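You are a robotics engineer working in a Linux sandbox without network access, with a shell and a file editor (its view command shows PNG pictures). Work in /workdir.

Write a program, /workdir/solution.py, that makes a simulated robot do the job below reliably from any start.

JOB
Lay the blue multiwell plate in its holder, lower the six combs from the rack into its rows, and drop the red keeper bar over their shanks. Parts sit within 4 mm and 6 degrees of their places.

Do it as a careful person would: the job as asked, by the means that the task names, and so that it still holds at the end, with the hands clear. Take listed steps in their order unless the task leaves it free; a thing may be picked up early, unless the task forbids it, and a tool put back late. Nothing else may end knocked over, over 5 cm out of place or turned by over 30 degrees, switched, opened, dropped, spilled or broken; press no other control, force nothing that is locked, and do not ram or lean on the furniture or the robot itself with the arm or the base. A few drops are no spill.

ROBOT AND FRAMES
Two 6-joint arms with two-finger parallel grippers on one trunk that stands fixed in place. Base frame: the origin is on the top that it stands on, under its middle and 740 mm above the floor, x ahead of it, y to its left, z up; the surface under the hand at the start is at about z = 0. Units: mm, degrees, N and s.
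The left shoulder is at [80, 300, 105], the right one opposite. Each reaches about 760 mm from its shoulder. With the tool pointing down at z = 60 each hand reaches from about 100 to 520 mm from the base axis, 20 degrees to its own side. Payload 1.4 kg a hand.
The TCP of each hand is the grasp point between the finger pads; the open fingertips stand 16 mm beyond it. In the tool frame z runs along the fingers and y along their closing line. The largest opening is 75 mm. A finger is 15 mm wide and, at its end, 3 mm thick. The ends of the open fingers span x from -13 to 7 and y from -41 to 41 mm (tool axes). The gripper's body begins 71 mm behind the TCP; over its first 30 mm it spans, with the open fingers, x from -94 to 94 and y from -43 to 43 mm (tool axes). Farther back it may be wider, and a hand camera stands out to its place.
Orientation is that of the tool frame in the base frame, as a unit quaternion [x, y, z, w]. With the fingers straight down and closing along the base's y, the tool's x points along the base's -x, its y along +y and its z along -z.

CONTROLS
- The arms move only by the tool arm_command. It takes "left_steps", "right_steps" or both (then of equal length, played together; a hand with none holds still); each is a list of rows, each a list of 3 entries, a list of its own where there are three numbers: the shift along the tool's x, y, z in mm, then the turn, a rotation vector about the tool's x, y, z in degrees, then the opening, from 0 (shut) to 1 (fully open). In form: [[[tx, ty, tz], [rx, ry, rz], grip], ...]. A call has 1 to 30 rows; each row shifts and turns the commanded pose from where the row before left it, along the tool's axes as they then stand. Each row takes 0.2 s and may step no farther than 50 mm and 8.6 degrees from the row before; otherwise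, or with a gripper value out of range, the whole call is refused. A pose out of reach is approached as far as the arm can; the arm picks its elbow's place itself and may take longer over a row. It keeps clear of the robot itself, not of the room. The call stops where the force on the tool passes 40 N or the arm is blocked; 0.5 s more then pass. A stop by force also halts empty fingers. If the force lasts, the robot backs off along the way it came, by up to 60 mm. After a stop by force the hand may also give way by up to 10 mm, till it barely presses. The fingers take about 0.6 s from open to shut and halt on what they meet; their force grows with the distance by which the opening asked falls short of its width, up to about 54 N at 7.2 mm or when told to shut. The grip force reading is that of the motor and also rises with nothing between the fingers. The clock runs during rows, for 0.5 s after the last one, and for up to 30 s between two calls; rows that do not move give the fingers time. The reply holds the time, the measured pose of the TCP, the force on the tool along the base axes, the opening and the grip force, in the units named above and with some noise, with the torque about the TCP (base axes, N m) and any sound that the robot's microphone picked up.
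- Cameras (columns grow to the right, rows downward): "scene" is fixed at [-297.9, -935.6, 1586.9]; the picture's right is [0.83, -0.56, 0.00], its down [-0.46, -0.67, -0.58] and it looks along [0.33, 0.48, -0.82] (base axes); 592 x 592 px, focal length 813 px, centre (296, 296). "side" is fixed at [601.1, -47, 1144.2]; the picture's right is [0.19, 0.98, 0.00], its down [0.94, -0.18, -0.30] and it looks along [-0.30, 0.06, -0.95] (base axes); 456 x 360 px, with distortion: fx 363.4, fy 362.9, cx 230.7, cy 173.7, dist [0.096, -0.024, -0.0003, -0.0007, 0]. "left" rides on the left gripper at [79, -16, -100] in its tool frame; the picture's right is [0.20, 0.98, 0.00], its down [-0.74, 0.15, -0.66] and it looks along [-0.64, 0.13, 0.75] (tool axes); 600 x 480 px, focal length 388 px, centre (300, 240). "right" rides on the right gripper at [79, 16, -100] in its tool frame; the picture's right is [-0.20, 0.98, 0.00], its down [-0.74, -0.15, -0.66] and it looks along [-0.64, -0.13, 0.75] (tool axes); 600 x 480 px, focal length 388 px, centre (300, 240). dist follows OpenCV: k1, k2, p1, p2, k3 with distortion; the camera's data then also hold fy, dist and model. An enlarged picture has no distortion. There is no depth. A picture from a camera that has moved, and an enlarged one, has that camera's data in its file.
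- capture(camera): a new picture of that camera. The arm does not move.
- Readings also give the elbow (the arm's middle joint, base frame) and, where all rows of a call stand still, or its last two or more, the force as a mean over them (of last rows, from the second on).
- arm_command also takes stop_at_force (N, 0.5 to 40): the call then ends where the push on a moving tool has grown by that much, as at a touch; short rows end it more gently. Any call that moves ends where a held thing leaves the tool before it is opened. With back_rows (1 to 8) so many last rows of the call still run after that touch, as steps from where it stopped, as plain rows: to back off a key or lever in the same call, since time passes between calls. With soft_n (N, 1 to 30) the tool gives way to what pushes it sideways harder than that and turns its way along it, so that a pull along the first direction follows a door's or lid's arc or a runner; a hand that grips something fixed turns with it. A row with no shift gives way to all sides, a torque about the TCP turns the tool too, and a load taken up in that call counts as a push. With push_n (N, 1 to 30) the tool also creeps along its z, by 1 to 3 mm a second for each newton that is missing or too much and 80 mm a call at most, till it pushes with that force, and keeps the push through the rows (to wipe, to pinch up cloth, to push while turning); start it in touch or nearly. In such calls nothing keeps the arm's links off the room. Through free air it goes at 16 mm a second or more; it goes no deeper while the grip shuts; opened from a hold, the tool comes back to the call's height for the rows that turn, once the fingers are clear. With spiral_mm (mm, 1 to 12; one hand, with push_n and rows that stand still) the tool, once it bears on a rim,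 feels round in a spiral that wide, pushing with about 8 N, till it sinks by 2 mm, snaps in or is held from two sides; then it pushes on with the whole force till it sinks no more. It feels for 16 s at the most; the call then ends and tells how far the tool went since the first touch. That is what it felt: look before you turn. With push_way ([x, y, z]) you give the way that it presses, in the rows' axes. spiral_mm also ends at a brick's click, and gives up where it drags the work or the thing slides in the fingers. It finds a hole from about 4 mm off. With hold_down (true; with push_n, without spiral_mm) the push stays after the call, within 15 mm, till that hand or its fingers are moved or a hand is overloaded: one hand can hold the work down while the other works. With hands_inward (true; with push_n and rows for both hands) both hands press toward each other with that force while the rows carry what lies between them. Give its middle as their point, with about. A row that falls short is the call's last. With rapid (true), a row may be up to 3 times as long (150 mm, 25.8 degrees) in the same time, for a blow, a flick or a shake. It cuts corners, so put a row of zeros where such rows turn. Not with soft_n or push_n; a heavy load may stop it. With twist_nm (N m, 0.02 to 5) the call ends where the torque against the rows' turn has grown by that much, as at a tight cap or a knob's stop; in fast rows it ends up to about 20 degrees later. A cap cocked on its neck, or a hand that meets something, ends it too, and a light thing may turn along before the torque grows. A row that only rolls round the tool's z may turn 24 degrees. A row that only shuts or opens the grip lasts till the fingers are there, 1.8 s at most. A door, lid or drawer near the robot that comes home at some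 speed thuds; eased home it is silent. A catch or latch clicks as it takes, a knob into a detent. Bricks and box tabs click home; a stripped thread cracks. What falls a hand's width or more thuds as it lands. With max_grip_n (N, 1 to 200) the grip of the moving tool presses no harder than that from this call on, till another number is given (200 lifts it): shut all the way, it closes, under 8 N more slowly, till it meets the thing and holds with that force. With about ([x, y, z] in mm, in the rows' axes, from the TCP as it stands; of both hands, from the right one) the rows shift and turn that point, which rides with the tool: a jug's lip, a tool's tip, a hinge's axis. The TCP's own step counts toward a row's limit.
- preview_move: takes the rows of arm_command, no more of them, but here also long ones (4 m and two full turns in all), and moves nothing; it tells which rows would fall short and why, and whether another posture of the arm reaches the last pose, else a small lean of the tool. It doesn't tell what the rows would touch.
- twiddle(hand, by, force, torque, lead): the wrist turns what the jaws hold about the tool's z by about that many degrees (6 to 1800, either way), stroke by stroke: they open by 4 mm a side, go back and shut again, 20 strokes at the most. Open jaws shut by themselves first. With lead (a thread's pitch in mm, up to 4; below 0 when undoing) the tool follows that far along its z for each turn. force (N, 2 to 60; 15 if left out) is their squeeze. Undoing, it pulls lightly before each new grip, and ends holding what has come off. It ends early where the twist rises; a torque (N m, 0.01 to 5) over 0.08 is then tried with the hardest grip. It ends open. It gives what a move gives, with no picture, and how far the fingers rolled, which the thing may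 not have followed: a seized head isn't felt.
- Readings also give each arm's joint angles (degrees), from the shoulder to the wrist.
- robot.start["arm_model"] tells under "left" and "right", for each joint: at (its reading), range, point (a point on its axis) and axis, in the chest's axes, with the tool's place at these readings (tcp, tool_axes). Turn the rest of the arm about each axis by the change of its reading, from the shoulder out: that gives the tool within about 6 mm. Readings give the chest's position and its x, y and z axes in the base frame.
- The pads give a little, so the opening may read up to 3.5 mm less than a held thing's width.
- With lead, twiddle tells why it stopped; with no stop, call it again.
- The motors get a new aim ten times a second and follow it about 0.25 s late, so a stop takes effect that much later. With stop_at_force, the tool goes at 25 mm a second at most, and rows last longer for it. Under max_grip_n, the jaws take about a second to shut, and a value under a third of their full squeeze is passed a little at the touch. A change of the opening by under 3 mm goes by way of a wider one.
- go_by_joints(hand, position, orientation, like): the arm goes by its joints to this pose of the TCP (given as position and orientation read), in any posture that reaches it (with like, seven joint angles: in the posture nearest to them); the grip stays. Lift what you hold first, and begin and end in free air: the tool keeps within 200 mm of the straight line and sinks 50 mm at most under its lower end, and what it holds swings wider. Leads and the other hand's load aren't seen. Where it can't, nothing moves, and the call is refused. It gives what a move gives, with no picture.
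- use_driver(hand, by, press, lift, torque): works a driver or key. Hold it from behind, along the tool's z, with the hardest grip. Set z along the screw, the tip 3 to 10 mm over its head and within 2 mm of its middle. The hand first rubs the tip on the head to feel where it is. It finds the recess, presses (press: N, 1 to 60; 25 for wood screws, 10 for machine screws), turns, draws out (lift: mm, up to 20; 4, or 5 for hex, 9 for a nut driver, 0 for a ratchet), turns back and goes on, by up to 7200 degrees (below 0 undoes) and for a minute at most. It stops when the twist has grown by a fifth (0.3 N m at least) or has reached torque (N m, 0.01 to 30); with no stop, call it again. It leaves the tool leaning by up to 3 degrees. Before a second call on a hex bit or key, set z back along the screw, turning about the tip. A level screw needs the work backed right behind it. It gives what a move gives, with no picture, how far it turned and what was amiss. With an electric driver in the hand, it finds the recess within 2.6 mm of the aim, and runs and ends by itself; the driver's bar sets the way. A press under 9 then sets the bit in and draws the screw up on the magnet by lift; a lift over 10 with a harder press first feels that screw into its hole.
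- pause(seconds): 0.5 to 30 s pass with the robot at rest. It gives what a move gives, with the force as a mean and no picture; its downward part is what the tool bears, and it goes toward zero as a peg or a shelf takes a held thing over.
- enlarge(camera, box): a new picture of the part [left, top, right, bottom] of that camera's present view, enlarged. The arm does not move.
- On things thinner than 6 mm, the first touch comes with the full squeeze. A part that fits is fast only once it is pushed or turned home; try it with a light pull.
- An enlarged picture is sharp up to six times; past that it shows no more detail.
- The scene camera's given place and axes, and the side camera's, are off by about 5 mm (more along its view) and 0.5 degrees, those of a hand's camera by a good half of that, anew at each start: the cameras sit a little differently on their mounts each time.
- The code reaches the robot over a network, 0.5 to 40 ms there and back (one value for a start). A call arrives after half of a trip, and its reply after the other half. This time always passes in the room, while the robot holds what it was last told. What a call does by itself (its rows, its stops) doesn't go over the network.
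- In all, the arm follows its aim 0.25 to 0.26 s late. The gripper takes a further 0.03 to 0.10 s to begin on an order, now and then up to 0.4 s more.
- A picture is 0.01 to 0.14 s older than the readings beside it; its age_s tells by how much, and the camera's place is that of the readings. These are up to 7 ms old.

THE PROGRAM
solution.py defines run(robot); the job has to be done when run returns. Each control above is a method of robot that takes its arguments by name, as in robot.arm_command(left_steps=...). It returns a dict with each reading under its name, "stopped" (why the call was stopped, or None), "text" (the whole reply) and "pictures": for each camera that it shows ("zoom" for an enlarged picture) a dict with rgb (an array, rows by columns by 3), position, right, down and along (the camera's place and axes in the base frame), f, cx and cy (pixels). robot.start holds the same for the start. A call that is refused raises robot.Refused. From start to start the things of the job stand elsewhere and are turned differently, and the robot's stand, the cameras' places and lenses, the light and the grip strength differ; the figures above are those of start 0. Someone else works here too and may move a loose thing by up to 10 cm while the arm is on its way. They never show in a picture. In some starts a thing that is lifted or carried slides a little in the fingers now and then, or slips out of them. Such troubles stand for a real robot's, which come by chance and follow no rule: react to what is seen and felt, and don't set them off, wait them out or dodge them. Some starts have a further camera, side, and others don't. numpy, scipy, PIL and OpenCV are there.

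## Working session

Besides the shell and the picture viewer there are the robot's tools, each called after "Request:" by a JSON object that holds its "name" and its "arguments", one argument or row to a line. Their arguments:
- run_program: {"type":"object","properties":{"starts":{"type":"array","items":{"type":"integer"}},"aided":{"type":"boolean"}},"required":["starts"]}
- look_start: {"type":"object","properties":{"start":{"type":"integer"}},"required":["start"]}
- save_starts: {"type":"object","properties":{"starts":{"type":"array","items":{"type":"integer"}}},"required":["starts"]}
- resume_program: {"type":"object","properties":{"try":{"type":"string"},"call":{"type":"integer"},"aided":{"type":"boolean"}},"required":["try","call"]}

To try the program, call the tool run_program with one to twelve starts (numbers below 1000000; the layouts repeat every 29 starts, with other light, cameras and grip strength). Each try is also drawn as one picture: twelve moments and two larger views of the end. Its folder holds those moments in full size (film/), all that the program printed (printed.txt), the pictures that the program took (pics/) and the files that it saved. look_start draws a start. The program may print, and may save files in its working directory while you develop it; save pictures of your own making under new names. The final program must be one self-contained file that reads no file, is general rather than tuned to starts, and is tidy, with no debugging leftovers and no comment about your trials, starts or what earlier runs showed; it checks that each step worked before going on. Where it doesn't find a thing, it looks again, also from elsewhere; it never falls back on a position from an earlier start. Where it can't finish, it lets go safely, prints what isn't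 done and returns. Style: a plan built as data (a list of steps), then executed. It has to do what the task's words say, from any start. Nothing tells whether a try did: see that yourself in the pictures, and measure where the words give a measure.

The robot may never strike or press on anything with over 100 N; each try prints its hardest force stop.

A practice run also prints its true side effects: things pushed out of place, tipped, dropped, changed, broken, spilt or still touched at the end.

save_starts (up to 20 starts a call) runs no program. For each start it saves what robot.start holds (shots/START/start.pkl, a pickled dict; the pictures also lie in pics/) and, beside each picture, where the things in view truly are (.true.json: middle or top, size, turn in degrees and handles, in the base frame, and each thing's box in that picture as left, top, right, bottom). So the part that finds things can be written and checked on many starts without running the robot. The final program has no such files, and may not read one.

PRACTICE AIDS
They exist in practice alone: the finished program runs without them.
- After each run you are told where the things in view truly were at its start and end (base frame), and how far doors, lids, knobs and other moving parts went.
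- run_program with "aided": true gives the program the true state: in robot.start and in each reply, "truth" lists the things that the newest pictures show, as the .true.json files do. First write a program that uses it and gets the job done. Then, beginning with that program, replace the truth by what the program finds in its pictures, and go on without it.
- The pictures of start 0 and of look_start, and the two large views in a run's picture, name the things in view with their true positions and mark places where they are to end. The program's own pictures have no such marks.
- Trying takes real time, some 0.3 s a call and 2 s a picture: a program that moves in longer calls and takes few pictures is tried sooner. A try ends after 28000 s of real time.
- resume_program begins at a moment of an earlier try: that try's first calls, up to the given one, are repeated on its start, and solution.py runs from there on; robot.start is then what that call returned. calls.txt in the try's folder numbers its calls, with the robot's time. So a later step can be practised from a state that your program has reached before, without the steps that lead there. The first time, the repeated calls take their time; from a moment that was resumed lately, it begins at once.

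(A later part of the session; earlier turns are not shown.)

```bash
cd /workdir; ls; ls src dev runs; wc -l src/*; cat dev/build.sh; cat dev/tail.py
```

```text
__pycache__
dev
pics
runs
shots
solution.py
src
start0
v
dev:
base.py
build.sh
c1.py
c2.py
c3.py
c4.py
c5.py
c6.py
cal.py
cal1.pkl
combT.pkl
dry.py
k.py
k2.py
m1.py
m2.py
m3.py
m4.py
m5.py
mont.py
t.py
t2.py
t3.py
tail.py
tile.py
u.py
v.py
v_old.py
x1.py

runs:
002_start1
003_start1
004_start1
005_start1
006_start1
007_start1
007_start12
007_start2
007_start3
007_start5
007_start8
008_start1
009_start1
010_start1
011_start1
012_start1
013_start0
013_start10
013_start11
013_start2
013_start3
013_start4
013_start5
013_start6
013_start7
013_start8

src:
10_geom.py
20_shapes.py
30_parts.py
40_view.py
50_arm.py
60_job.py
90_run.py
   75 src/10_geom.py
  102 src/20_shapes.py
   74 src/30_parts.py
  222 src/40_view.py
  171 src/50_arm.py
  453 src/60_job.py
   32 src/90_run.py
 1129 total
#!/bin/bash
# build.sh final | build.sh [LAST] [runs/NNN_startK STEP]
cd /workdir
cat src/*.py > solution.py
[ "$1" = final ] && exit
cat dev/tail.py >> solution.py
echo "LAST = ${1:-99}" >> solution.py
if [ -n "$2" ]; then echo "RESUME = ('$2', $3)" >> solution.py; python -c "import pickle;print('resume at call',pickle.load(open('$2/state_$3.pkl','rb'))['n'])"; else echo "RESUME = None" >> solution.py; fi
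python -m py_compile solution.py


# ================================================================ development harness
import pickle as _pk, time as _time, os as _os, traceback as _tb, glob as _glob
np.set_printoptions(suppress=True, precision=1, linewidth=200)
_LOG = []
_print0 = print
_OUT = []


def print(*a, **k):
    if not _OUT: _OUT.append(open('debug.txt', 'w'))
    _print0(*a, file=_OUT[0], flush=True)
    if a and str(a[0]).startswith(('!!!!!', 'Traceback', 'Not done', 'Done')): _print0(*[str(x)[-700:] for x in a])


_N = [0]
_TRUTH = {}


def _draw(view, bodies, label):
    im = view.rgb[:, :, ::-1].copy()
    im[view.free == 0, 0] = np.minimum(im[view.free == 0, 0].astype(int) + 40, 255)
    for b in bodies:
        p, t, n, s = view.match(b, 2)
        if not len(p):
            continue
        px = view.project(apply(b.T, p))
        e = np.abs(((t - px) * n).sum(1))
        for q, ok in zip(px, (s > .2) & (e < 1.2)):
            cv2.circle(im, tuple(np.round(q * 8).astype(int).tolist()), 8, (0, 200, 0) if ok else (255, 0, 255), -1, cv2.LINE_AA, 3)
    cv2.putText(im, label, (4, im.shape[0] - 8), 0, .55, (0, 255, 255), 2)
    return im


def _fmt(T):
    r = turn_of(level(0, 0, 0, -yaw_of(T)) @ T)
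    return f"[{T[0,3]:.1f} {T[1,3]:.1f} {T[2,3]:.1f} | {r[0]:.1f} {r[1]:.1f} {yaw_of(T):.1f}]"


class _Robot:
    def __init__(self, robot):
        self._r, self.start, self.Refused = robot, robot.start, robot.Refused

    def __getattr__(self, name):
        def call(**k):
            r = getattr(self._r, name)(**k)
            _N[0] += 1
            slim = {a: b for a, b in r.items() if a != 'pictures'}
            slim['pictures'] = {c: {a: b for a, b in p.items() if a != 'rgb'} for c, p in r['pictures'].items()}
            for c, p in r['pictures'].items():
                p['tag'] = f"{_N[0]:03d}_{c}"
            _LOG.append(dict(n=_N[0], name=name, args=k, reply=slim))
            if r.get('truth'):
                _TRUTH['now'] = r['truth']
            return r
        return call


_adjust0, _seek0, _send0, _learn0 = adjust, seek, Arm.send, Arm.learn
_DEPTH = [0]


def adjust(sights, slack, *a, **k):
    before = {i: i.T for i in slack}
    fits = _adjust0(sights, slack, *a, **k)
    if not _DEPTH[0]:
        for v in dict.fromkeys(v for v, _ in sights):
            tag = v.picture.get('tag', 'start')
            bs = [b for w, b in sights if w is v]
            if bs[0].name == 'fingers':
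                tag += 'F'
            cv2.imwrite(f'o_{tag}.jpg', _draw(v, bs, tag), [1, 90])
            print(f'   fit {tag}:', ', '.join(f'{b.name} {f.hits}/{f.share:.2f}' for (w, b), f in zip(sights, fits) if w is v),
                  '| cam', between(before[v], v.T) if v in slack else '')
        for b in slack:
            if isinstance(b, Body) and np.abs(between(before[b], b.T)).max() > 0.15:
                t = [x for x in _TRUTH.get('now', []) if b.name.split()[0] in x['name'] and 'case' not in x['name']]
                c = apply(b.T, (0, 0, {'c': 73, 'p': 9.5, 'k': 7, 'r': 23}.get(b.name[0], 0)))
                t = min(t, key=lambda x: norm(c - x['centre'])) if t else None
                print(f'      {b.name} {_fmt(b.T)}', f"truth off {c - t['centre']} yaw {wrap(yaw_of(b.T) - t['yaw'] + 90 * (b.name[0] == 'k'), 180):.1f} tilt {t['tilt']}" if t else '')
    return fits


def seek(view, body, *a, **k):
    _DEPTH[0] += 1
    t0 = _time.time()
    T, fit = _seek0(view, body, *a, **k)
    _DEPTH[0] -= 1
    tag = view.picture.get('tag', 'start')
    print(f'   seek {body.name} in {tag}: {fit.hits}/{fit.share:.2f} {_fmt(T)} off {between(body.T, T)} {_time.time() - t0:.1f}s')
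    cv2.imwrite(f'o_{tag}_s{body.name[0]}.jpg', _draw(view, [Body(body.name, body.shape, T)], tag + ' seek ' + body.name), [1, 90])
    return T, fit


def _send(self, commands, **k):
    try:
        _send0(self, commands, **k)
    finally:
        r = _LOG[-1]['reply']
        _LOG[-1]['arm'] = dict(side=self.side, aim=self.aim, q=self.q, cmd=self.solve(self.command, self.aim)[0], weight=self.weight,
                               trim=self.trim, error=self.error.copy())
        print(f"{_N[0]:3d} t={r['time_s']} {self.side[0]} at {self.true()[:3, 3]} miss {between(self.true(self.aim), self.true())} gap {self.gap} F {r[self.side + '_ft_force']} {r['stopped'] or ''} {'OUT OF REACH' if 'out of reach' in r['text'] else ''}",
              *[l for l in r['text'].split('\n') if 'sound' in l or 'hear' in l])


def _learn(self, view):
    _learn0(self, view)
    _LOG[-1].setdefault('learn', []).append(dict(side=self.side, q=self.q, T=self.true(), weight=self.weight))
    print(f'      {self.side} error', self.error)


Arm.send, Arm.learn = _send, _learn


def _state(job):
    def pack(x):
        if isinstance(x, Body): return ('B', x.name)
        if isinstance(x, list) and x and isinstance(x[0], Body): return ('L', [b.name for b in x])
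        return ('V', x)
    bodies = [job.holder, job.plate, job.rack, job.bar] + job.combs
    return dict(n=_N[0], T={b.name: b.T for b in bodies},
                arms={a.side: {k: pack(v) for k, v in a.__dict__.items() if k != 'robot'} for a in (job.left, job.right)},
                job={k: pack(v) for k, v in job.__dict__.items() if k not in ('robot', 'left', 'right')})


def _restore(job, st):
    bodies = {b.name: b for b in [job.holder, job.plate, job.rack, job.bar] + job.combs}
    un = lambda p: bodies[p[1]] if p[0] == 'B' else [bodies[n] for n in p[1]] if p[0] == 'L' else p[1]
    for n, T in st['T'].items(): bodies[n].T = T
    for a in (job.left, job.right): a.__dict__.update({k: un(v) for k, v in st['arms'][a.side].items()})
    job.__dict__.update({k: un(v) for k, v in st['job'].items()})
    _N[0] = st['n']


_run0 = run


def run(robot):
    global PLAN
    r = _Robot(robot)
    first = 0
    if RESUME:
        r.start = _pk.load(open(f'/workdir/{RESUME[0]}/start.pkl', 'rb'))
        first = RESUME[1]
    _pk.dump(r.start, open('start.pkl', 'wb'))

    def wrapped(i, name, step):
        def go(job, *a):
            if i < first or i > LAST: return
            if RESUME and i == first and not _LOG: _restore(job, _pk.load(open(f'/workdir/{RESUME[0]}/state_{i}.pkl', 'rb')))
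            if not _os.path.exists(f'state_{i}.pkl'): _pk.dump(_state(job), open(f'state_{i}.pkl', 'wb'))
            print(f'===== step {i} {name} (after call {_N[0]})')
            try:
                step(job, *a)
            except Trouble as e:
                print(f'!!!!! Trouble in step {i} at call {_N[0]}:', e)
                raise
            _pk.dump(_state(job), open(f'state_{i + 1}.pkl', 'wb'))
        return go
    plan0 = PLAN
    PLAN = [(s[0], wrapped(i, s[0], s[1]), *s[2:]) for i, s in enumerate(PLAN)]
    try:
        _run0(r)
    except Trouble:
        pass
    except Exception:
        print(_tb.format_exc())
    finally:
        PLAN = plan0
        _pk.dump(_LOG, open('log.pkl', 'wb'))
```

```bash
cd /workdir; cat src/10_geom.py src/20_shapes.py src/30_parts.py
```

```text
import cv2
import numpy as np
from numpy.lib.stride_tricks import sliding_window_view
from scipy.linalg import block_diag
from scipy.sparse.csgraph import dijkstra
from scipy.spatial import ConvexHull, cKDTree
from scipy.spatial.transform import Rotation

inv = np.linalg.inv
norm = np.linalg.norm


# ---------------------------------------------------------------- poses (4 x 4, mm and degrees)

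def pose(p=(0, 0, 0), rotvec=(0, 0, 0)):
    T = np.eye(4)
    T[:3, :3] = cv2.Rodrigues(np.radians(np.array(rotvec, float)))[0]
    T[:3, 3] = p
    return T


def level(x, y, z, yaw=0.0):
    return pose((x, y, z), (0, 0, yaw))


def shifted(T, x=0.0, y=0.0, z=0.0):
    return pose((x, y, z)) @ T


def tool_pose(p, heading, lean):
    """Fingers down, their tips swung out by `lean` toward the compass direction `heading`."""
    return level(*p, heading) @ pose(rotvec=(0, 180 - lean, 0))


def apply(T, points):
    return np.asarray(points, float) @ T[:3, :3].T + T[:3, 3]


def turn_of(T):
    return np.degrees(cv2.Rodrigues(T[:3, :3])[0].ravel())


def yaw_of(T):
    return np.degrees(np.arctan2(T[1, 0], T[0, 0]))


def tilt_of(T):
    return np.degrees(np.arccos(np.clip(T[2, 2], -1, 1)))


def wrap(angle, period=360.0):
    return (angle + period / 2) % period - period / 2


def between(A, B):
    """Shift and turn (six numbers, common axes) that take pose A to pose B."""
    return np.r_[B[:3, 3] - A[:3, 3], turn_of(B @ inv(A))]


def moved(T, step):
    """Pose T shifted by step[:3] and turned about its own origin by step[3:], in common axes."""
    out = pose(rotvec=step[3:]) @ T
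    out[:3, 3] = T[:3, 3] + step[:3]
    return out


def levelled(T, z):
    return level(T[0, 3], T[1, 3], z, yaw_of(T))


def facing(T, heading):
    """Every part looks the same after half a turn: the one of its two poses whose yaw is nearer the heading."""
    return T if abs(wrap(yaw_of(T) - heading)) <= 90 else T @ level(0, 0, 0, 180)


# ---------------------------------------------------------------- outlines of solids

DARK, BLUE, WELL, RED, BRIGHT, CREAM, ANY = range(7)


class Solid:
    """A convex body. It hides what lies behind it; with a look, its outline is also sought in pictures.

    A capped body has another one lying on its top face; at the `joined` values along `axis` it goes on unbroken.
    """

    def __init__(self, corners, look=None, capped=False, joined=(), axis=2, spacing=5.0):
        hull = ConvexHull(np.array(corners, float))
        self.corners = hull.points[hull.vertices]
        self.centre = self.corners.mean(0)
        self.radius = norm(self.corners - self.centre, axis=1).max()
        self.planes = np.unique(hull.equations.round(5), axis=0)
        self.look, self.capped, self.spacing = look, capped, spacing
        rows = []
        for i, neighbours in enumerate(hull.neighbors if look is not None else []):
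            for k, j in enumerate(neighbours):
                n1, n2 = hull.equations[[i, j], :3]
                a, b = hull.points[np.delete(hull.simplices[i], k)]
                if j > i and n1 @ n2 < 0.9999 and not (a[axis] == b[axis] and a[axis] in joined):
                    rows += [np.r_[p, d, n1, n2] for p, d in dots_along(a, b, spacing)]
        self.edges = np.array(rows).reshape(-1, 4, 3)

    def outline(self, eye):
        p, d, n1, n2 = self.edges.transpose(1, 0, 2)
        front = [(((eye - p) * n).sum(1) > 0) & ~(self.capped & (n[:, 2] > 0.99)) for n in (n1, n2)]
        keep = front[0] != front[1]
        n = np.where(front[0][:, None], n1, n2)[keep]
        inward = np.cross(n, d[keep])
        inward *= np.sign(((self.centre - p[keep]) * inward).sum(1))[:, None]
        return p[keep], d[keep], inward


class Rim:
    """A flat closed line on a face; seen from outside, the look lies on its left."""

    def __init__(self, corners, look, normal=(0, 0, 1), spacing=5.0):
        corners = np.array(corners, float)
        rows = [np.r_[p, d] for a, b in zip(corners, np.roll(corners, -1, 0)) for p, d in dots_along(a, b, spacing)]
        self.p, self.d = np.array(rows).reshape(-1, 2, 3).transpose(1, 0, 2)
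        self.look, self.normal = look, np.array(normal, float)

    def outline(self, eye):
        ray = eye - self.p
        keep = ray @ self.normal > 0.2 * norm(ray, axis=1)
        return self.p[keep], self.d[keep], np.cross(self.normal, self.d[keep])


def dots_along(a, b, spacing):
    count = max(1, round(norm(b - a) / spacing))
    return [(a + (b - a) * (i + 0.5) / count, (b - a) / norm(b - a)) for i in range(count)]


def box(x0, x1, y0, y1, z0, z1):
    return [(x, y, z) for x in (x0, x1) for y in (y0, y1) for z in (z0, z1)]


def circle(x, y, z, radius, count=16):
    a = (np.arange(count) + 0.5) * 2 * np.pi / count
    return [(x + radius * c, y + radius * s, z) for c, s in zip(np.cos(a), np.sin(a))]


def rod(a, b, radius):
    ball = [p for z in (-0.6, 0.6) for p in circle(0, 0, z * radius, 0.9 * radius, 8)]
    return np.vstack([np.add(end, ball) for end in (a, b)])


def hole(centre, radius, look, normal=(0, 0, 1), count=10):
    """A round opening or spot in a face that has the given look."""
    across = np.cross(normal, (1, 0, 0))
    ring = np.array(circle(0, 0, 0, radius / np.cos(np.pi / count), count))[::-1]
    return Rim(np.array(centre) + ring[:, :1] * (1, 0, 0) + ring[:, 1:2] * across, look, normal, spacing=99)


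def placed(solids, T):
    return [Solid(apply(T, s.corners), s.look, s.capped, spacing=s.spacing) for s in solids]


def hidden(points, eye, solids):
    """Which points the solids hide from the eye (all in the solids' frame)."""
    out = np.zeros(len(points), bool)
    ray = points - eye
    length = norm(ray, axis=1)
    ray = ray / length[:, None]
    for solid in solids:
        if not isinstance(solid, Solid):
            continue
        along = ray @ (solid.centre - eye)
        near = np.flatnonzero(~out & (norm(solid.centre - eye) ** 2 - along ** 2 < solid.radius ** 2))
        slope = ray[near] @ solid.planes[:, :3].T
        height = solid.planes[:, :3] @ eye + solid.planes[:, 3] + 0.15
        reach = -height / np.where(np.abs(slope) < 1e-9, 1e-9, slope)
        enter = np.where(slope < 0, reach, 0).max(1)
        leave = np.where(slope >= 0, reach, 1e9).min(1)
        out[near] = (enter < leave) & (enter < length[near])
    return out


# ---------------------------------------------------------------- the parts

WELL_PITCH, ROW_PITCH, RACK_PITCH = 28.3, 30.25, 42.0
RIM_Z, REST_Z, RAIL_Z, RACK_FLOOR_Z, RACK_TOP_Z = 17.3, 35.0, 76.0, 8.0, 46.0
SIX, SEVEN = np.arange(-2.5, 3), np.arange(-3, 4)


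def slab(half_x, half_y, z0, z1, radius):
    return [(x + np.sign(x) * (half_x - radius), y + np.sign(y) * (half_y - radius), z)
            for x, y, _ in circle(0, 0, 0, radius) for z in (z0, z1)]


def plate_shape():
    """Origin in the middle of the underside, x along the rows."""
    wells = [hole((WELL_PITCH * i, ROW_PITCH * j, RIM_Z), 8.15, WELL, count=8) for i in SEVEN for j in SIX]
    notch = [(u * x, y, z) for u in (-1, 1) for x, y in ((101, 0), (115, 14.5)) for z in (0, 3)]
    half = np.array([p for p in slab(115, 101.15, 0, 3, 14) if p[1] > 0] + notch)
    sheet = [Solid(half * (1, v, 1), BLUE, joined=(0,), axis=1, spacing=3.5) for v in (-1, 1)]
    return sheet + [Solid(box(-93, 93, -84, 84, 3, 16))] + wells


def holder_shape():
    """Origin midway between the rails' tops, x along the rails."""
    shape = [Solid(box(-113.35, 113.35, -127.2, 127.2, -73.15, -71.75), BRIGHT, spacing=10)]
    section = ((0, 0), (12.15, 0), (12.15, 4.6), (8, 11), (0, 11))
    for v in (-1, 1):
        shape.append(Solid(box(-113.8, 113.8, 103.25 * v, 127.6 * v, -7.4, 0), ANY, spacing=10))
        for u in (-1, 1):
            shape += [Solid([(u * x, v * (127.6 - w), z) for x in (65, 113.8) for w, z in section], DARK, spacing=4),
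                      Solid([(u * (113.8 - w), v * y, z) for y in (102.8, 115.45) for w, z in section], DARK, spacing=4),
                      Solid(circle(84.4 * u, 115.9 * v, -71.75, 6.5) + circle(84.4 * u, 115.9 * v, -7.4, 6.5), ANY,
                            joined=(-7.4,), spacing=10)]
    return shape


def comb_shape():
    """Origin on the shank's axis, level with the pipette tips; x along the comb."""
    shape = [Solid(box(-98.75, 98.75, -11.8, 11.8, 93, 104.6), DARK, capped=True),
             Solid(box(-98.75, 98.75, -11.8, 11.8, 104.6, 107.9), ANY, spacing=8),
             Solid(box(-44.2, 44.2, -10.7, 10.7, 107.9, 114), CREAM, spacing=4),
             Solid(circle(0, 0, 114, 7.9) + circle(0, 0, 141, 7.9) + circle(0, 0, 146, 4.7), ANY, spacing=3),
             Rim(circle(0, 0, 146, 4.7, 10), ANY)]
    shape += [Rim(circle(x, 0, 108.4, 3.5, 8), ANY) for x in (-87.9, -64, 64, 87.9)]
    for x in WELL_PITCH * SEVEN:
        shape += [hole((x, 12.2 * v, 98.3), 2.3, DARK, (0, v, 0), 6) for v in (-1, 1)]
        shape += [Solid(circle(x, 0, 0, 1.5, 12) + circle(x, 0, 2.5, 4.1, 12) + circle(x, 0, 14, 4.1, 12), ANY,
                        joined=(0, 2.5, 14), spacing=6),
                  Solid(circle(x, 0, 27, 6.8, 12) + circle(x, 0, 85, 6.8, 12), ANY, joined=(27, 85), spacing=15)]
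    return shape


def rack_shape():
    """Origin in the middle of the foot, x along the rows."""
    return [Solid(slab(106, 126, 38, RACK_TOP_Z, 8), BRIGHT, spacing=8), Solid(box(-106, 106, -126, 126, 0, 38))]


def bar_shape():
    """Origin in the middle of the underside, x along the bar."""
    holes = [hole((x, 0, 14), 8.7, ANY, count=14) for x in ROW_PITCH * SIX]
    return [Solid(box(-93, 93, -16, 16, 0, 14), RED, spacing=4)] + holes


def finger_shape(gap):
    """Both fingers in the tool frame."""
    shape = []
    for v in (-1, 1):
        tip, pad, root = ([(x, v * (gap / 2 + y), z) for x, y in ((front, 0), (back, 0), (front, thick), (back, thin))]
                          for z, front, back, thick, thin in ((14.6, 5.6, -5.8, 2.8, 2.8), (-11.4, 5.7, -26.3, 7.3, 5),
                                                              (-51.4, 7.4, -47.7, 22.4, 12)))
        shape += [Solid(tip + pad, DARK, joined=(-11.4,), spacing=2),
                  Solid(pad + root, DARK, joined=(-11.4, -51.4), spacing=3)]
    return shape
```

```bash
cd /workdir; cat src/40_view.py src/50_arm.py
```

```text
# ---------------------------------------------------------------- pictures

class Body:
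    """Something with a shape and an estimated pose."""

    def __init__(self, name, shape, T=None):
        self.name, self.shape, self.T = name, shape, T


class View:
    """A picture and its camera's pose. `screens` are corner sets of robot parts, `bodies` may hide one another."""

    def __init__(self, picture, T=None, screens=(), bodies=()):
        self.picture, self.T = picture, camera_pose(picture) if T is None else T
        self.f, self.centre = picture["f"], np.array([picture["cx"], picture["cy"]]) - 0.5
        self.rgb = np.asarray(picture["rgb"])
        self.size = np.array(self.rgb.shape[1::-1])
        self.bodies, self.unclear = list(bodies), None
        self.free = np.pad(np.ones(self.size[::-1] - 6, np.uint8), 3)
        for corners in screens:
            if self.depth(corners).min() > 10:
                hull = cv2.convexHull(self.project(corners).round().astype(np.int32))
                cv2.fillConvexPoly(self.free, hull, 0)
                cv2.polylines(self.free, [hull], True, 0, 7)
        self.slopes = {}

    def depth(self, points):
        return (np.asarray(points, float) - self.T[:3, 3]) @ self.T[:3, 2]

    def project(self, points):
        q = (np.asarray(points, float) - self.T[:3, 3]) @ self.T[:3, :3]
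        return q[..., :2] / np.maximum(q[..., 2:], 1.0) * self.f + self.centre

    def channel(self, look):
        r, g, b = self.rgb.astype(np.float32).transpose(2, 0, 1)
        grey = (r + g + b) / 3
        light, blue = np.log(grey + 20), 4 * (b - g) / (grey + 40)
        return {DARK: -light, BRIGHT: 2 * np.log(r + 20), ANY: 3 * light, BLUE: blue, WELL: blue,
                RED: np.clip(2 * (r - g) / (r + 20), -0.2, 0.8), CREAM: 5 * (g - b) / (grey + 40)}[look]

    def gradient(self, look, blur):
        """The size of a step in this look along the columns and along the rows."""
        if (look, blur) not in self.slopes:
            soft = cv2.GaussianBlur(self.channel(look), (0, 0), blur)
            self.slopes[look, blur] = np.dstack(np.gradient(soft)[::-1]) * np.float32(2.5 * np.hypot(blur, 0.8))
        return self.slopes[look, blur]

    def dots(self, shape, T, others=()):
        """The shape's unhidden outline: points, tangents and inward sides in its own frame, and their looks."""
        eye = apply(inv(T), self.T[:3, 3])
        parts = [(*s.outline(eye), s.look) for s in shape if s.look not in (None, self.unclear)]
        p, d, inward = (np.vstack([part[k] for part in parts]) for k in range(3))
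        look = np.concatenate([[part[3]] * len(part[0]) for part in parts]).astype(int)
        keep = np.flatnonzero(~hidden(p, eye, shape))
        for other in others:
            back = inv(other.T)
            keep = keep[~hidden(apply(back @ T, p[keep]), apply(back, self.T[:3, 3]), other.shape)]
        return p[keep], d[keep], inward[keep], look[keep]

    def normals(self, T, p, d, inward):
        """Pixels of the dots and their inward unit normals in the picture."""
        pixels, ahead, inside = self.project(apply(T, [p, p + 0.5 * d, p + 0.5 * inward]))
        n = (ahead - pixels)[:, ::-1] * (1, -1) / (norm(ahead - pixels, axis=1, keepdims=True) + 1e-9)
        return pixels, n * np.where(((inside - pixels) * n).sum(1) < 0, -1, 1)[:, None]

    def match(self, body, reach):
        """For each visible dot of the body, the likeliest edge within `reach` pixels across it."""
        p, d, inward, look = self.dots(body.shape, body.T, [b for b in self.bodies if b.name != body.name])
        pixels, n = self.normals(body.T, p, d, inward)
        column, row = np.clip(pixels.round().astype(int), 0, self.size - 1).T
        seen = (self.free[row, column] > 0) & (self.depth(apply(body.T, p)) > 20)
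        p, pixels, n, look = p[seen], pixels[seen], n[seen], look[seen]
        blur = 1.0 if reach < 7 else 2.0
        offsets = np.arange(-np.ceil(2 * reach / blur) - 1, np.ceil(2 * reach / blur) + 2) * blur / 2
        value = np.zeros((len(p), len(offsets)))
        for k in np.unique(look):
            normal = n[look == k, None]
            line = pixels[look == k, None] + offsets[:, None] * normal
            for aside in (-1.5, 0, 1.5):
                at = (line + aside * normal[..., ::-1] * (1, -1)).astype(np.float32)
                value[look == k] += edge_strength(cv2.remap(self.gradient(k, blur), at, None, 1), normal, k) / 3
        before, at, after = value[:, :-2], value[:, 1:-1], value[:, 2:]
        peak = np.where((at > before) & (at >= after), at, 0)
        best = (peak * np.exp(-0.7 * (offsets[1:-1] / reach) ** 2)).argmax(1)
        before, at, after, peak = (a[np.arange(len(p)), best] for a in (before, at, after, peak))
        fine = np.clip(0.5 * (before - after) / np.minimum(before - 2 * at + after, -1e-6), -0.5, 0.5)
        return p, pixels + (offsets[1:-1][best] + fine * blur / 2)[:, None] * n, n, np.where(peak > 0.12, peak, 0)

    def edge_maps(self, looks, stride):
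        """Per look and edge direction: how much more than the clutter round it such an edge shows in each cell."""
        cells = tuple(-(-self.size // stride))
        free = self.free[::stride, ::stride]
        maps = np.zeros((ANY + 1, DIRECTIONS, *cells[::-1]), np.float32)
        for k in looks:
            for i, angle in enumerate(np.arange(DIRECTIONS) * 2 * np.pi / DIRECTIONS):
                value = edge_strength(self.gradient(k, 1.0), np.float32([np.cos(angle), np.sin(angle)]), k) * self.free
                value = cv2.dilate(cv2.blur(value, (3, 3)), np.ones((stride + 1,) * 2))[::stride, ::stride]
                value = cv2.GaussianBlur(value, (0, 0), 0.6)
                maps[k, i] = (value - cv2.blur(value, (9, 9))) * free
        return maps


DIRECTIONS = 16


def camera_pose(picture):
    T = pose(picture["position"])
    T[:3, :3] = Rotation.from_matrix(np.array([picture[k] for k in ("right", "down", "along")], float).T).as_matrix()
    return T


def edge_strength(gradient, n, look):
    """How well (0 to 1) the gradient fits an edge that has its look on the side of n."""
    across = gradient[..., 0] * n[..., 0] + gradient[..., 1] * n[..., 1]
    aslant = np.abs(gradient[..., 0] * n[..., 1] - gradient[..., 1] * n[..., 0])
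    value = np.maximum((np.abs(across) if look == ANY else across) - aslant, 0)
    return value / (value + 0.3)


# ---------------------------------------------------------------- fitting shapes to pictures

WIDE, COARSE, FINE = (18, 12, 12, 8, 5, 3, 2, 2), (12, 8, 5, 3, 2, 2), (5, 3, 2, 2)
APART = (12, 12, 12, 6, 6, 4)  # poses nearer than this count as one find


class Fit:
    """How many dots of a body's outline were in view, and how many of them lie on edges."""

    def __init__(self, seen, hits):
        self.seen, self.hits, self.share = seen, int(hits), hits / max(seen, 1)
        self.merit = self.hits * self.share


def pooled(fits):
    return Fit(sum(f.seen for f in fits), sum(f.hits for f in fits))


def adjust(sights, slack, reaches=FINE, anchors={}):
    """Pull outlines onto edges for all (view, body) sights together, and tell how well each then fits.

    Only the views and bodies in `slack` move; it gives their spread about the anchor pose, as six deviations or as
    a covariance.
    """
    place = {item: slice(6 * i, 6 * i + 6) for i, item in enumerate(slack)}
    anchors = {item: anchors.get(item, item.T) for item in slack}
    stiffness = block_diag(*[inv(s if np.ndim(s) == 2 else np.diag(np.square(s))) for s in slack.values()])
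    for reach in reaches:
        matches = [view.match(body, reach) for view, body in sights]
        for _ in range(4):
            H, fits = stiffness.copy(), []
            pull = stiffness @ np.concatenate([between(item.T, anchors[item]) for item in slack])
            for (view, body), (p, edge, n, strength) in zip(sights, matches):
                world = apply(body.T, p)
                q = (world - view.T[:3, 3]) @ view.T[:3, :3]
                slope = np.c_[n, -(n * q[:, :2]).sum(1) / q[:, 2]] * view.f / q[:, 2:] @ view.T[:3, :3].T
                J = np.zeros((len(p), len(H)))
                for item, sign in ((body, 1), (view, -1)):
                    if item in place:
                        J[:, place[item]] = sign * np.c_[slope, np.radians(np.cross(world - item.T[:3, 3], slope))]
                miss = ((edge - view.project(world)) * n).sum(1)
                weight = strength / (1 + (miss / (0.4 * reach)) ** 2) ** 2
                H += J.T @ (J * weight[:, None])
                pull += J.T @ (weight * miss)
                fits.append(Fit(len(p), ((strength > 0.2) & (np.abs(miss) < 1.2)).sum()))
            step = np.linalg.solve(H, pull)
            for item in slack:
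                item.T = moved(item.T, step[place[item]])
    return fits


def seek(view, body, span, effort=800):
    """Search the view for the body within `span` (six half widths) of its pose; gives the best pose and its fit.

    Poses are tried at random, each with every small shift in the picture; the best are varied and at last fitted.
    """
    others = [b for b in view.bodies if b.name != body.name]
    random, outlines = np.random.default_rng(0), {}

    def outline(T):
        key = tuple((between(body.T, T)[[0, 1, 5]] / (100, 100, 15)).round())
        if key not in outlines:
            dots = view.dots(body.shape, T, others)
            outlines[key] = [a[::1 + len(a) // 300] for a in dots]
        return outlines[key]

    def within(T):
        return (np.abs(between(body.T, T)[:2]) < span[:2] + 10).all()

    def best_shift(T, windows, stride, reach):
        p, d, inward, look = outline(T)
        pixels, n = view.normals(T, p, d, inward)
        cell = (pixels / stride).round().astype(int) + reach
        seen = ((cell >= 0) & (cell < windows.shape[3:1:-1])).all(1)
        way = (np.arctan2(n[:, 1], n[:, 0]) * DIRECTIONS / (2 * np.pi)).round().astype(int) % DIRECTIONS
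        scores = windows[look[seen], way[seen], cell[seen, 1], cell[seen, 0]].sum(0)
        row, column = np.unravel_index(scores.argmax(), scores.shape)
        middle = pixels[seen].mean(0) if seen.any() else view.centre
        a, b = (np.r_[px - view.centre, view.f] for px in (middle, middle + stride * np.array([column - reach, row - reach])))
        swing = pose(rotvec=np.degrees(np.cross(a, b) / (norm(a) * norm(b))))
        return scores.max(), view.T @ swing @ inv(view.T) @ T

    span, leads = np.array(span, float), [body.T]
    looks = {s.look for s in body.shape} - {None}
    size = 110 * view.f / norm(body.T[:3, 3] - view.T[:3, 3])
    for stride, reach, spread, count, keep in (
            (int(np.clip(size / 25, 3, 8)), 10, span, effort, 12),
            (int(np.clip(size / 50, 2, 4)), 5, np.minimum(span, (20, 20, 10, 3, 3, 4)), 25, 4)):
        maps = np.pad(view.edge_maps(looks, stride), [(0, 0)] * 2 + [(2 * reach, 2 * reach)] * 2)
        windows = sliding_window_view(maps, (2 * reach + 1,) * 2, (2, 3))
        tried = [best_shift(moved(T, spread * random.uniform(-1, 1, 6) * (i > 0)), windows, stride, reach)
                 for T in leads for i in range(count)]
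        leads = [body.T]
        for _, T in sorted(tried, key=lambda t: -t[0]):
            if len(leads) <= keep and within(T) and all(np.abs(between(T, U) / APART).max() > 1 for U in leads[1:]):
                leads.append(T)
    trials = [Body(body.name, body.shape, T) for T in leads]
    fits = [adjust([(view, t)], {t: (15, 15, 15, 3, 3, 3)}, COARSE)[0] for t in trials]
    fits = [fit if within(t.T) else Fit(0, 0) for t, fit in zip(trials, fits)]
    best = int(np.argmax([f.merit for f in fits]))
    return facing(trials[best].T, yaw_of(body.T)), fits[best]


# ---------------------------------------------------------------- arms

JOINTS = [0, 1, 3, 4, 5, 6]
GIVE = np.degrees(1 / np.array([80, 80, 80, 40, 10, 10]))  # of the motors, degrees per N m
FLEX = np.degrees(1 / np.array([200, 200, 200, 100, 50, 50]))  # behind the motors, unseen by the readings
READING_ERROR = np.array([1.0, 1.0, 1.5, 2.0, 2.0, 2.0, 5.0, 5.0])  # of the six joints, and of the foot's x and y
FULL_GAP = 75.0


class Trouble(Exception):
    """A step did not go as planned."""


class Arm:
    """One arm. Poses are true tool poses: the readings are corrected by what the hand's camera has shown."""

    def __init__(self, robot, side):
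        self.robot, self.side = robot, side
        model, chest = robot.start["arm_model"][side], np.array(robot.start["chest position"], float)
        self.home, self.limits, self.points, self.axes = (
            np.array(model[key], float)[JOINTS] for key in ("at", "range", "point", "axis"))
        self.points += chest
        self.axes /= norm(self.axes, axis=1, keepdims=True)
        self.home_tool = pose(model["tcp"] + chest)
        self.home_tool[:3, :3] = Rotation.from_matrix(np.transpose(model["tool_axes"])).as_matrix()
        self.error, self.trim, self.weight, self.opening = np.zeros(8), np.zeros(6), 0.0, FULL_GAP
        self.q, self.load = self.home, None
        self.note(robot.start)
        self.aim, self.command = self.q, self.chain(self.q)[0]
        self.mount = self.given_mount = inv(self.command) @ camera_pose(robot.start["pictures"][side])

    def note(self, reply):
        T = pose(reply[self.side + "_position"])
        T[:3, :3] = Rotation.from_quat(reply[self.side + "_orientation"]).as_matrix()
        self.q = self.solve(T, np.array(reply[self.side + "_joint angles"])[JOINTS])[0]
        self.gap = reply[self.side + "_finger_gap"]

    def chain(self, q):
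        """The tool's pose at these joint angles, its change per degree of each, and the joints' places."""
        T, points, axes = np.eye(4), [], []
        for point, axis, angle in zip(self.points, self.axes, q - self.home):
            points.append(apply(T, point))
            axes.append(T[:3, :3] @ axis)
            T = T @ pose(point, axis * angle) @ pose(-point)
        T = T @ self.home_tool
        return T, np.c_[np.radians(np.cross(axes, T[:3, 3] - points)), axes].T, np.array(points)

    def solve(self, T, q):
        """Joint angles near q for the pose, and the least room that they leave to a joint's limit."""
        scale = np.array([1, 1, 1, 3.5, 3.5, 3.5])
        for _ in range(40):
            at, J, _ = self.chain(q)
            miss, J = between(at, T) * scale, J * scale[:, None]
            if norm(miss) < 0.02:
                return q, min((q - self.limits[:, 0]).min(), (self.limits[:, 1] - q).min())
            step = np.linalg.solve(J.T @ J + 0.01 * np.eye(6), J.T @ miss)
            q = q + step * min(1, 20 / np.abs(step).max())
        return q, -90.0

    def torques(self, q):
        return -self.weight * np.degrees(self.chain(q)[1][2]) / 1000

    def true(self, q=None):
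        q = self.q if q is None else q
        return shifted(self.chain(q + self.error[:6] + FLEX * self.torques(q))[0], *self.error[6:])

    def joints_for(self, T, near=None):
        """The joint readings at which the tool truly has this pose, and their room to the limits."""
        if near is None:
            x, y = T[:2, 3] - self.points[0, :2]
            near = np.array([-np.degrees(np.arctan2(y, x)), 0, 90, 60, 90, 0])
        q, room = self.solve(shifted(T, *-self.error[6:]), near)
        q = q - self.error[:6] - FLEX * self.torques(q)
        return q, min(room, (q - self.limits[:, 0]).min(), (self.limits[:, 1] - q).min())

    def room(self, *poses):
        """The least room to a joint's limit at these poses, in degrees; below zero one is out of reach."""
        return min(self.joints_for(T)[1] for T in poses)

    def error_slopes(self, point):
        """How a frame that rides with the tool at this point moves with each of the reading errors."""
        T, J, _ = self.chain(self.q + self.error[:6])
        J[:3] += np.cross(np.radians(J[3:].T), point - T[:3, 3]).T
        return np.c_[J, np.eye(6, 2)]

    def camera_slack(self):
        J = self.error_slopes((self.true() @ self.mount)[:3, 3]) * READING_ERROR
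        return J @ J.T

    def learn(self, view):
        """Take the fitted pose of the hand's camera as true, by the least change to the reading errors."""
        tool = view.T @ inv(self.mount)
        for _ in range(3):
            J = self.error_slopes(tool[:3, 3]) * READING_ERROR
            self.error += READING_ERROR * (np.linalg.pinv(J) @ between(self.true(), tool))

    def screens(self):
        """Corner sets that cover the hand and the arm."""
        T, joints = self.true(), self.chain(self.q + self.error[:6])[2]
        hand = [s.corners for s in finger_shape(self.gap)]
        hand += [box(-50, 0, -62, 62, -75, -56), box(-40, 25, -45, 45, -130, -80),
                 rod((30, 0, -115), self.mount[:3, 3], 20)]
        return [apply(T, c) for c in hand] + [rod(a, b, 45) for a, b in zip(joints, joints[1:])]

    def move(self, *stops, speed=30.0, opening=None, fine=False):
        """Go through the stops on straight lines, at `speed` mm a row; a fine move keeps the trim."""
        q, path = self.aim, []
        for a, b in zip((self.true(q),) + stops, stops):
            step = between(a, b)
            count = int(max(norm(step[:3]) / speed, norm(step[3:]) / min(7.0, speed / 4))) + 1
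            for i in range(count):
                q, room = self.joints_for(moved(a, step * (i + 1) / count), q)
                if room < -2:
                    raise Trouble(f"the {self.side} hand can't reach a pose on its way")
                path.append(q)
        self.follow(path, opening, fine)

    def swing(self, T, opening=None):
        """Go to the pose through free air, all joints turning evenly."""
        q, room = self.joints_for(T)
        if room < -2:
            raise Trouble(f"the {self.side} hand can't reach its pose")
        step = between(self.true(self.aim), T)
        count = int(max(norm(step[:3]) / 30, norm(step[3:]) / 7, np.abs(q - self.aim).max() / 6)) + 1
        self.follow(np.linspace(self.aim, q, count + 1)[1:], opening)

    def follow(self, path, opening=None, fine=False):
        self.opening = self.opening if opening is None else opening
        commands = []
        for q in path:
            self.trim = self.trim * (1.0 if fine else 0.7)
            commands.append(self.chain(q - GIVE * self.torques(q) + self.trim)[0])
        self.aim = q
        self.send(commands + commands[-1:])

    def send(self, commands, **options):
        rows = []
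        for T in commands:
            step = between(self.command, T)
            count = int(max(norm(step[:3]) / 49, norm(step[3:]) / 8.5)) + 1
            for _ in range(count):
                back = self.command[:3, :3].T / count
                rows.append([(back @ step[:3]).tolist(), (back @ step[3:]).tolist(), self.opening / FULL_GAP])
                self.command = moved(self.command, step / count)
        for first in range(0, len(rows), 30):
            reply = self.robot.arm_command(**{self.side + "_steps": rows[first:first + 30]}, **options)
            self.note(reply)
            if reply["stopped"] or "out of reach" in reply["text"]:
                self.aim, self.command, self.trim = self.q, self.chain(self.q)[0], np.zeros(6)
            if reply["stopped"]:
                raise Trouble(f"the {self.side} arm was stopped: {reply['stopped']}")

    def miss(self, points=((0, 0, 0),)):
        """How far these points of the tool frame lie from where they are aimed: sideways at most, and upward."""
        off = apply(self.true(), points) - apply(self.true(self.aim), points)
        return norm(off[:, :2], axis=1).max(), off[:, 2].mean()

    def settle(self, T, points=((0, 0, 0),), sideways=1.2, upward=2.0, speed=15.0, tries=6):
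        """Go to the pose and trim the command until the points have come to rest close to their aim."""
        for _ in range(tries):
            self.move(T, speed=speed, fine=True)
            aside, above = self.miss(points)
            if aside < sideways and abs(above) < upward:
                return
            self.trim = np.clip(self.trim + 0.7 * (self.aim - self.q), -2.5, 2.5)

    def grip(self, opening):
        self.opening = opening
        self.send([self.command] * 4)
```

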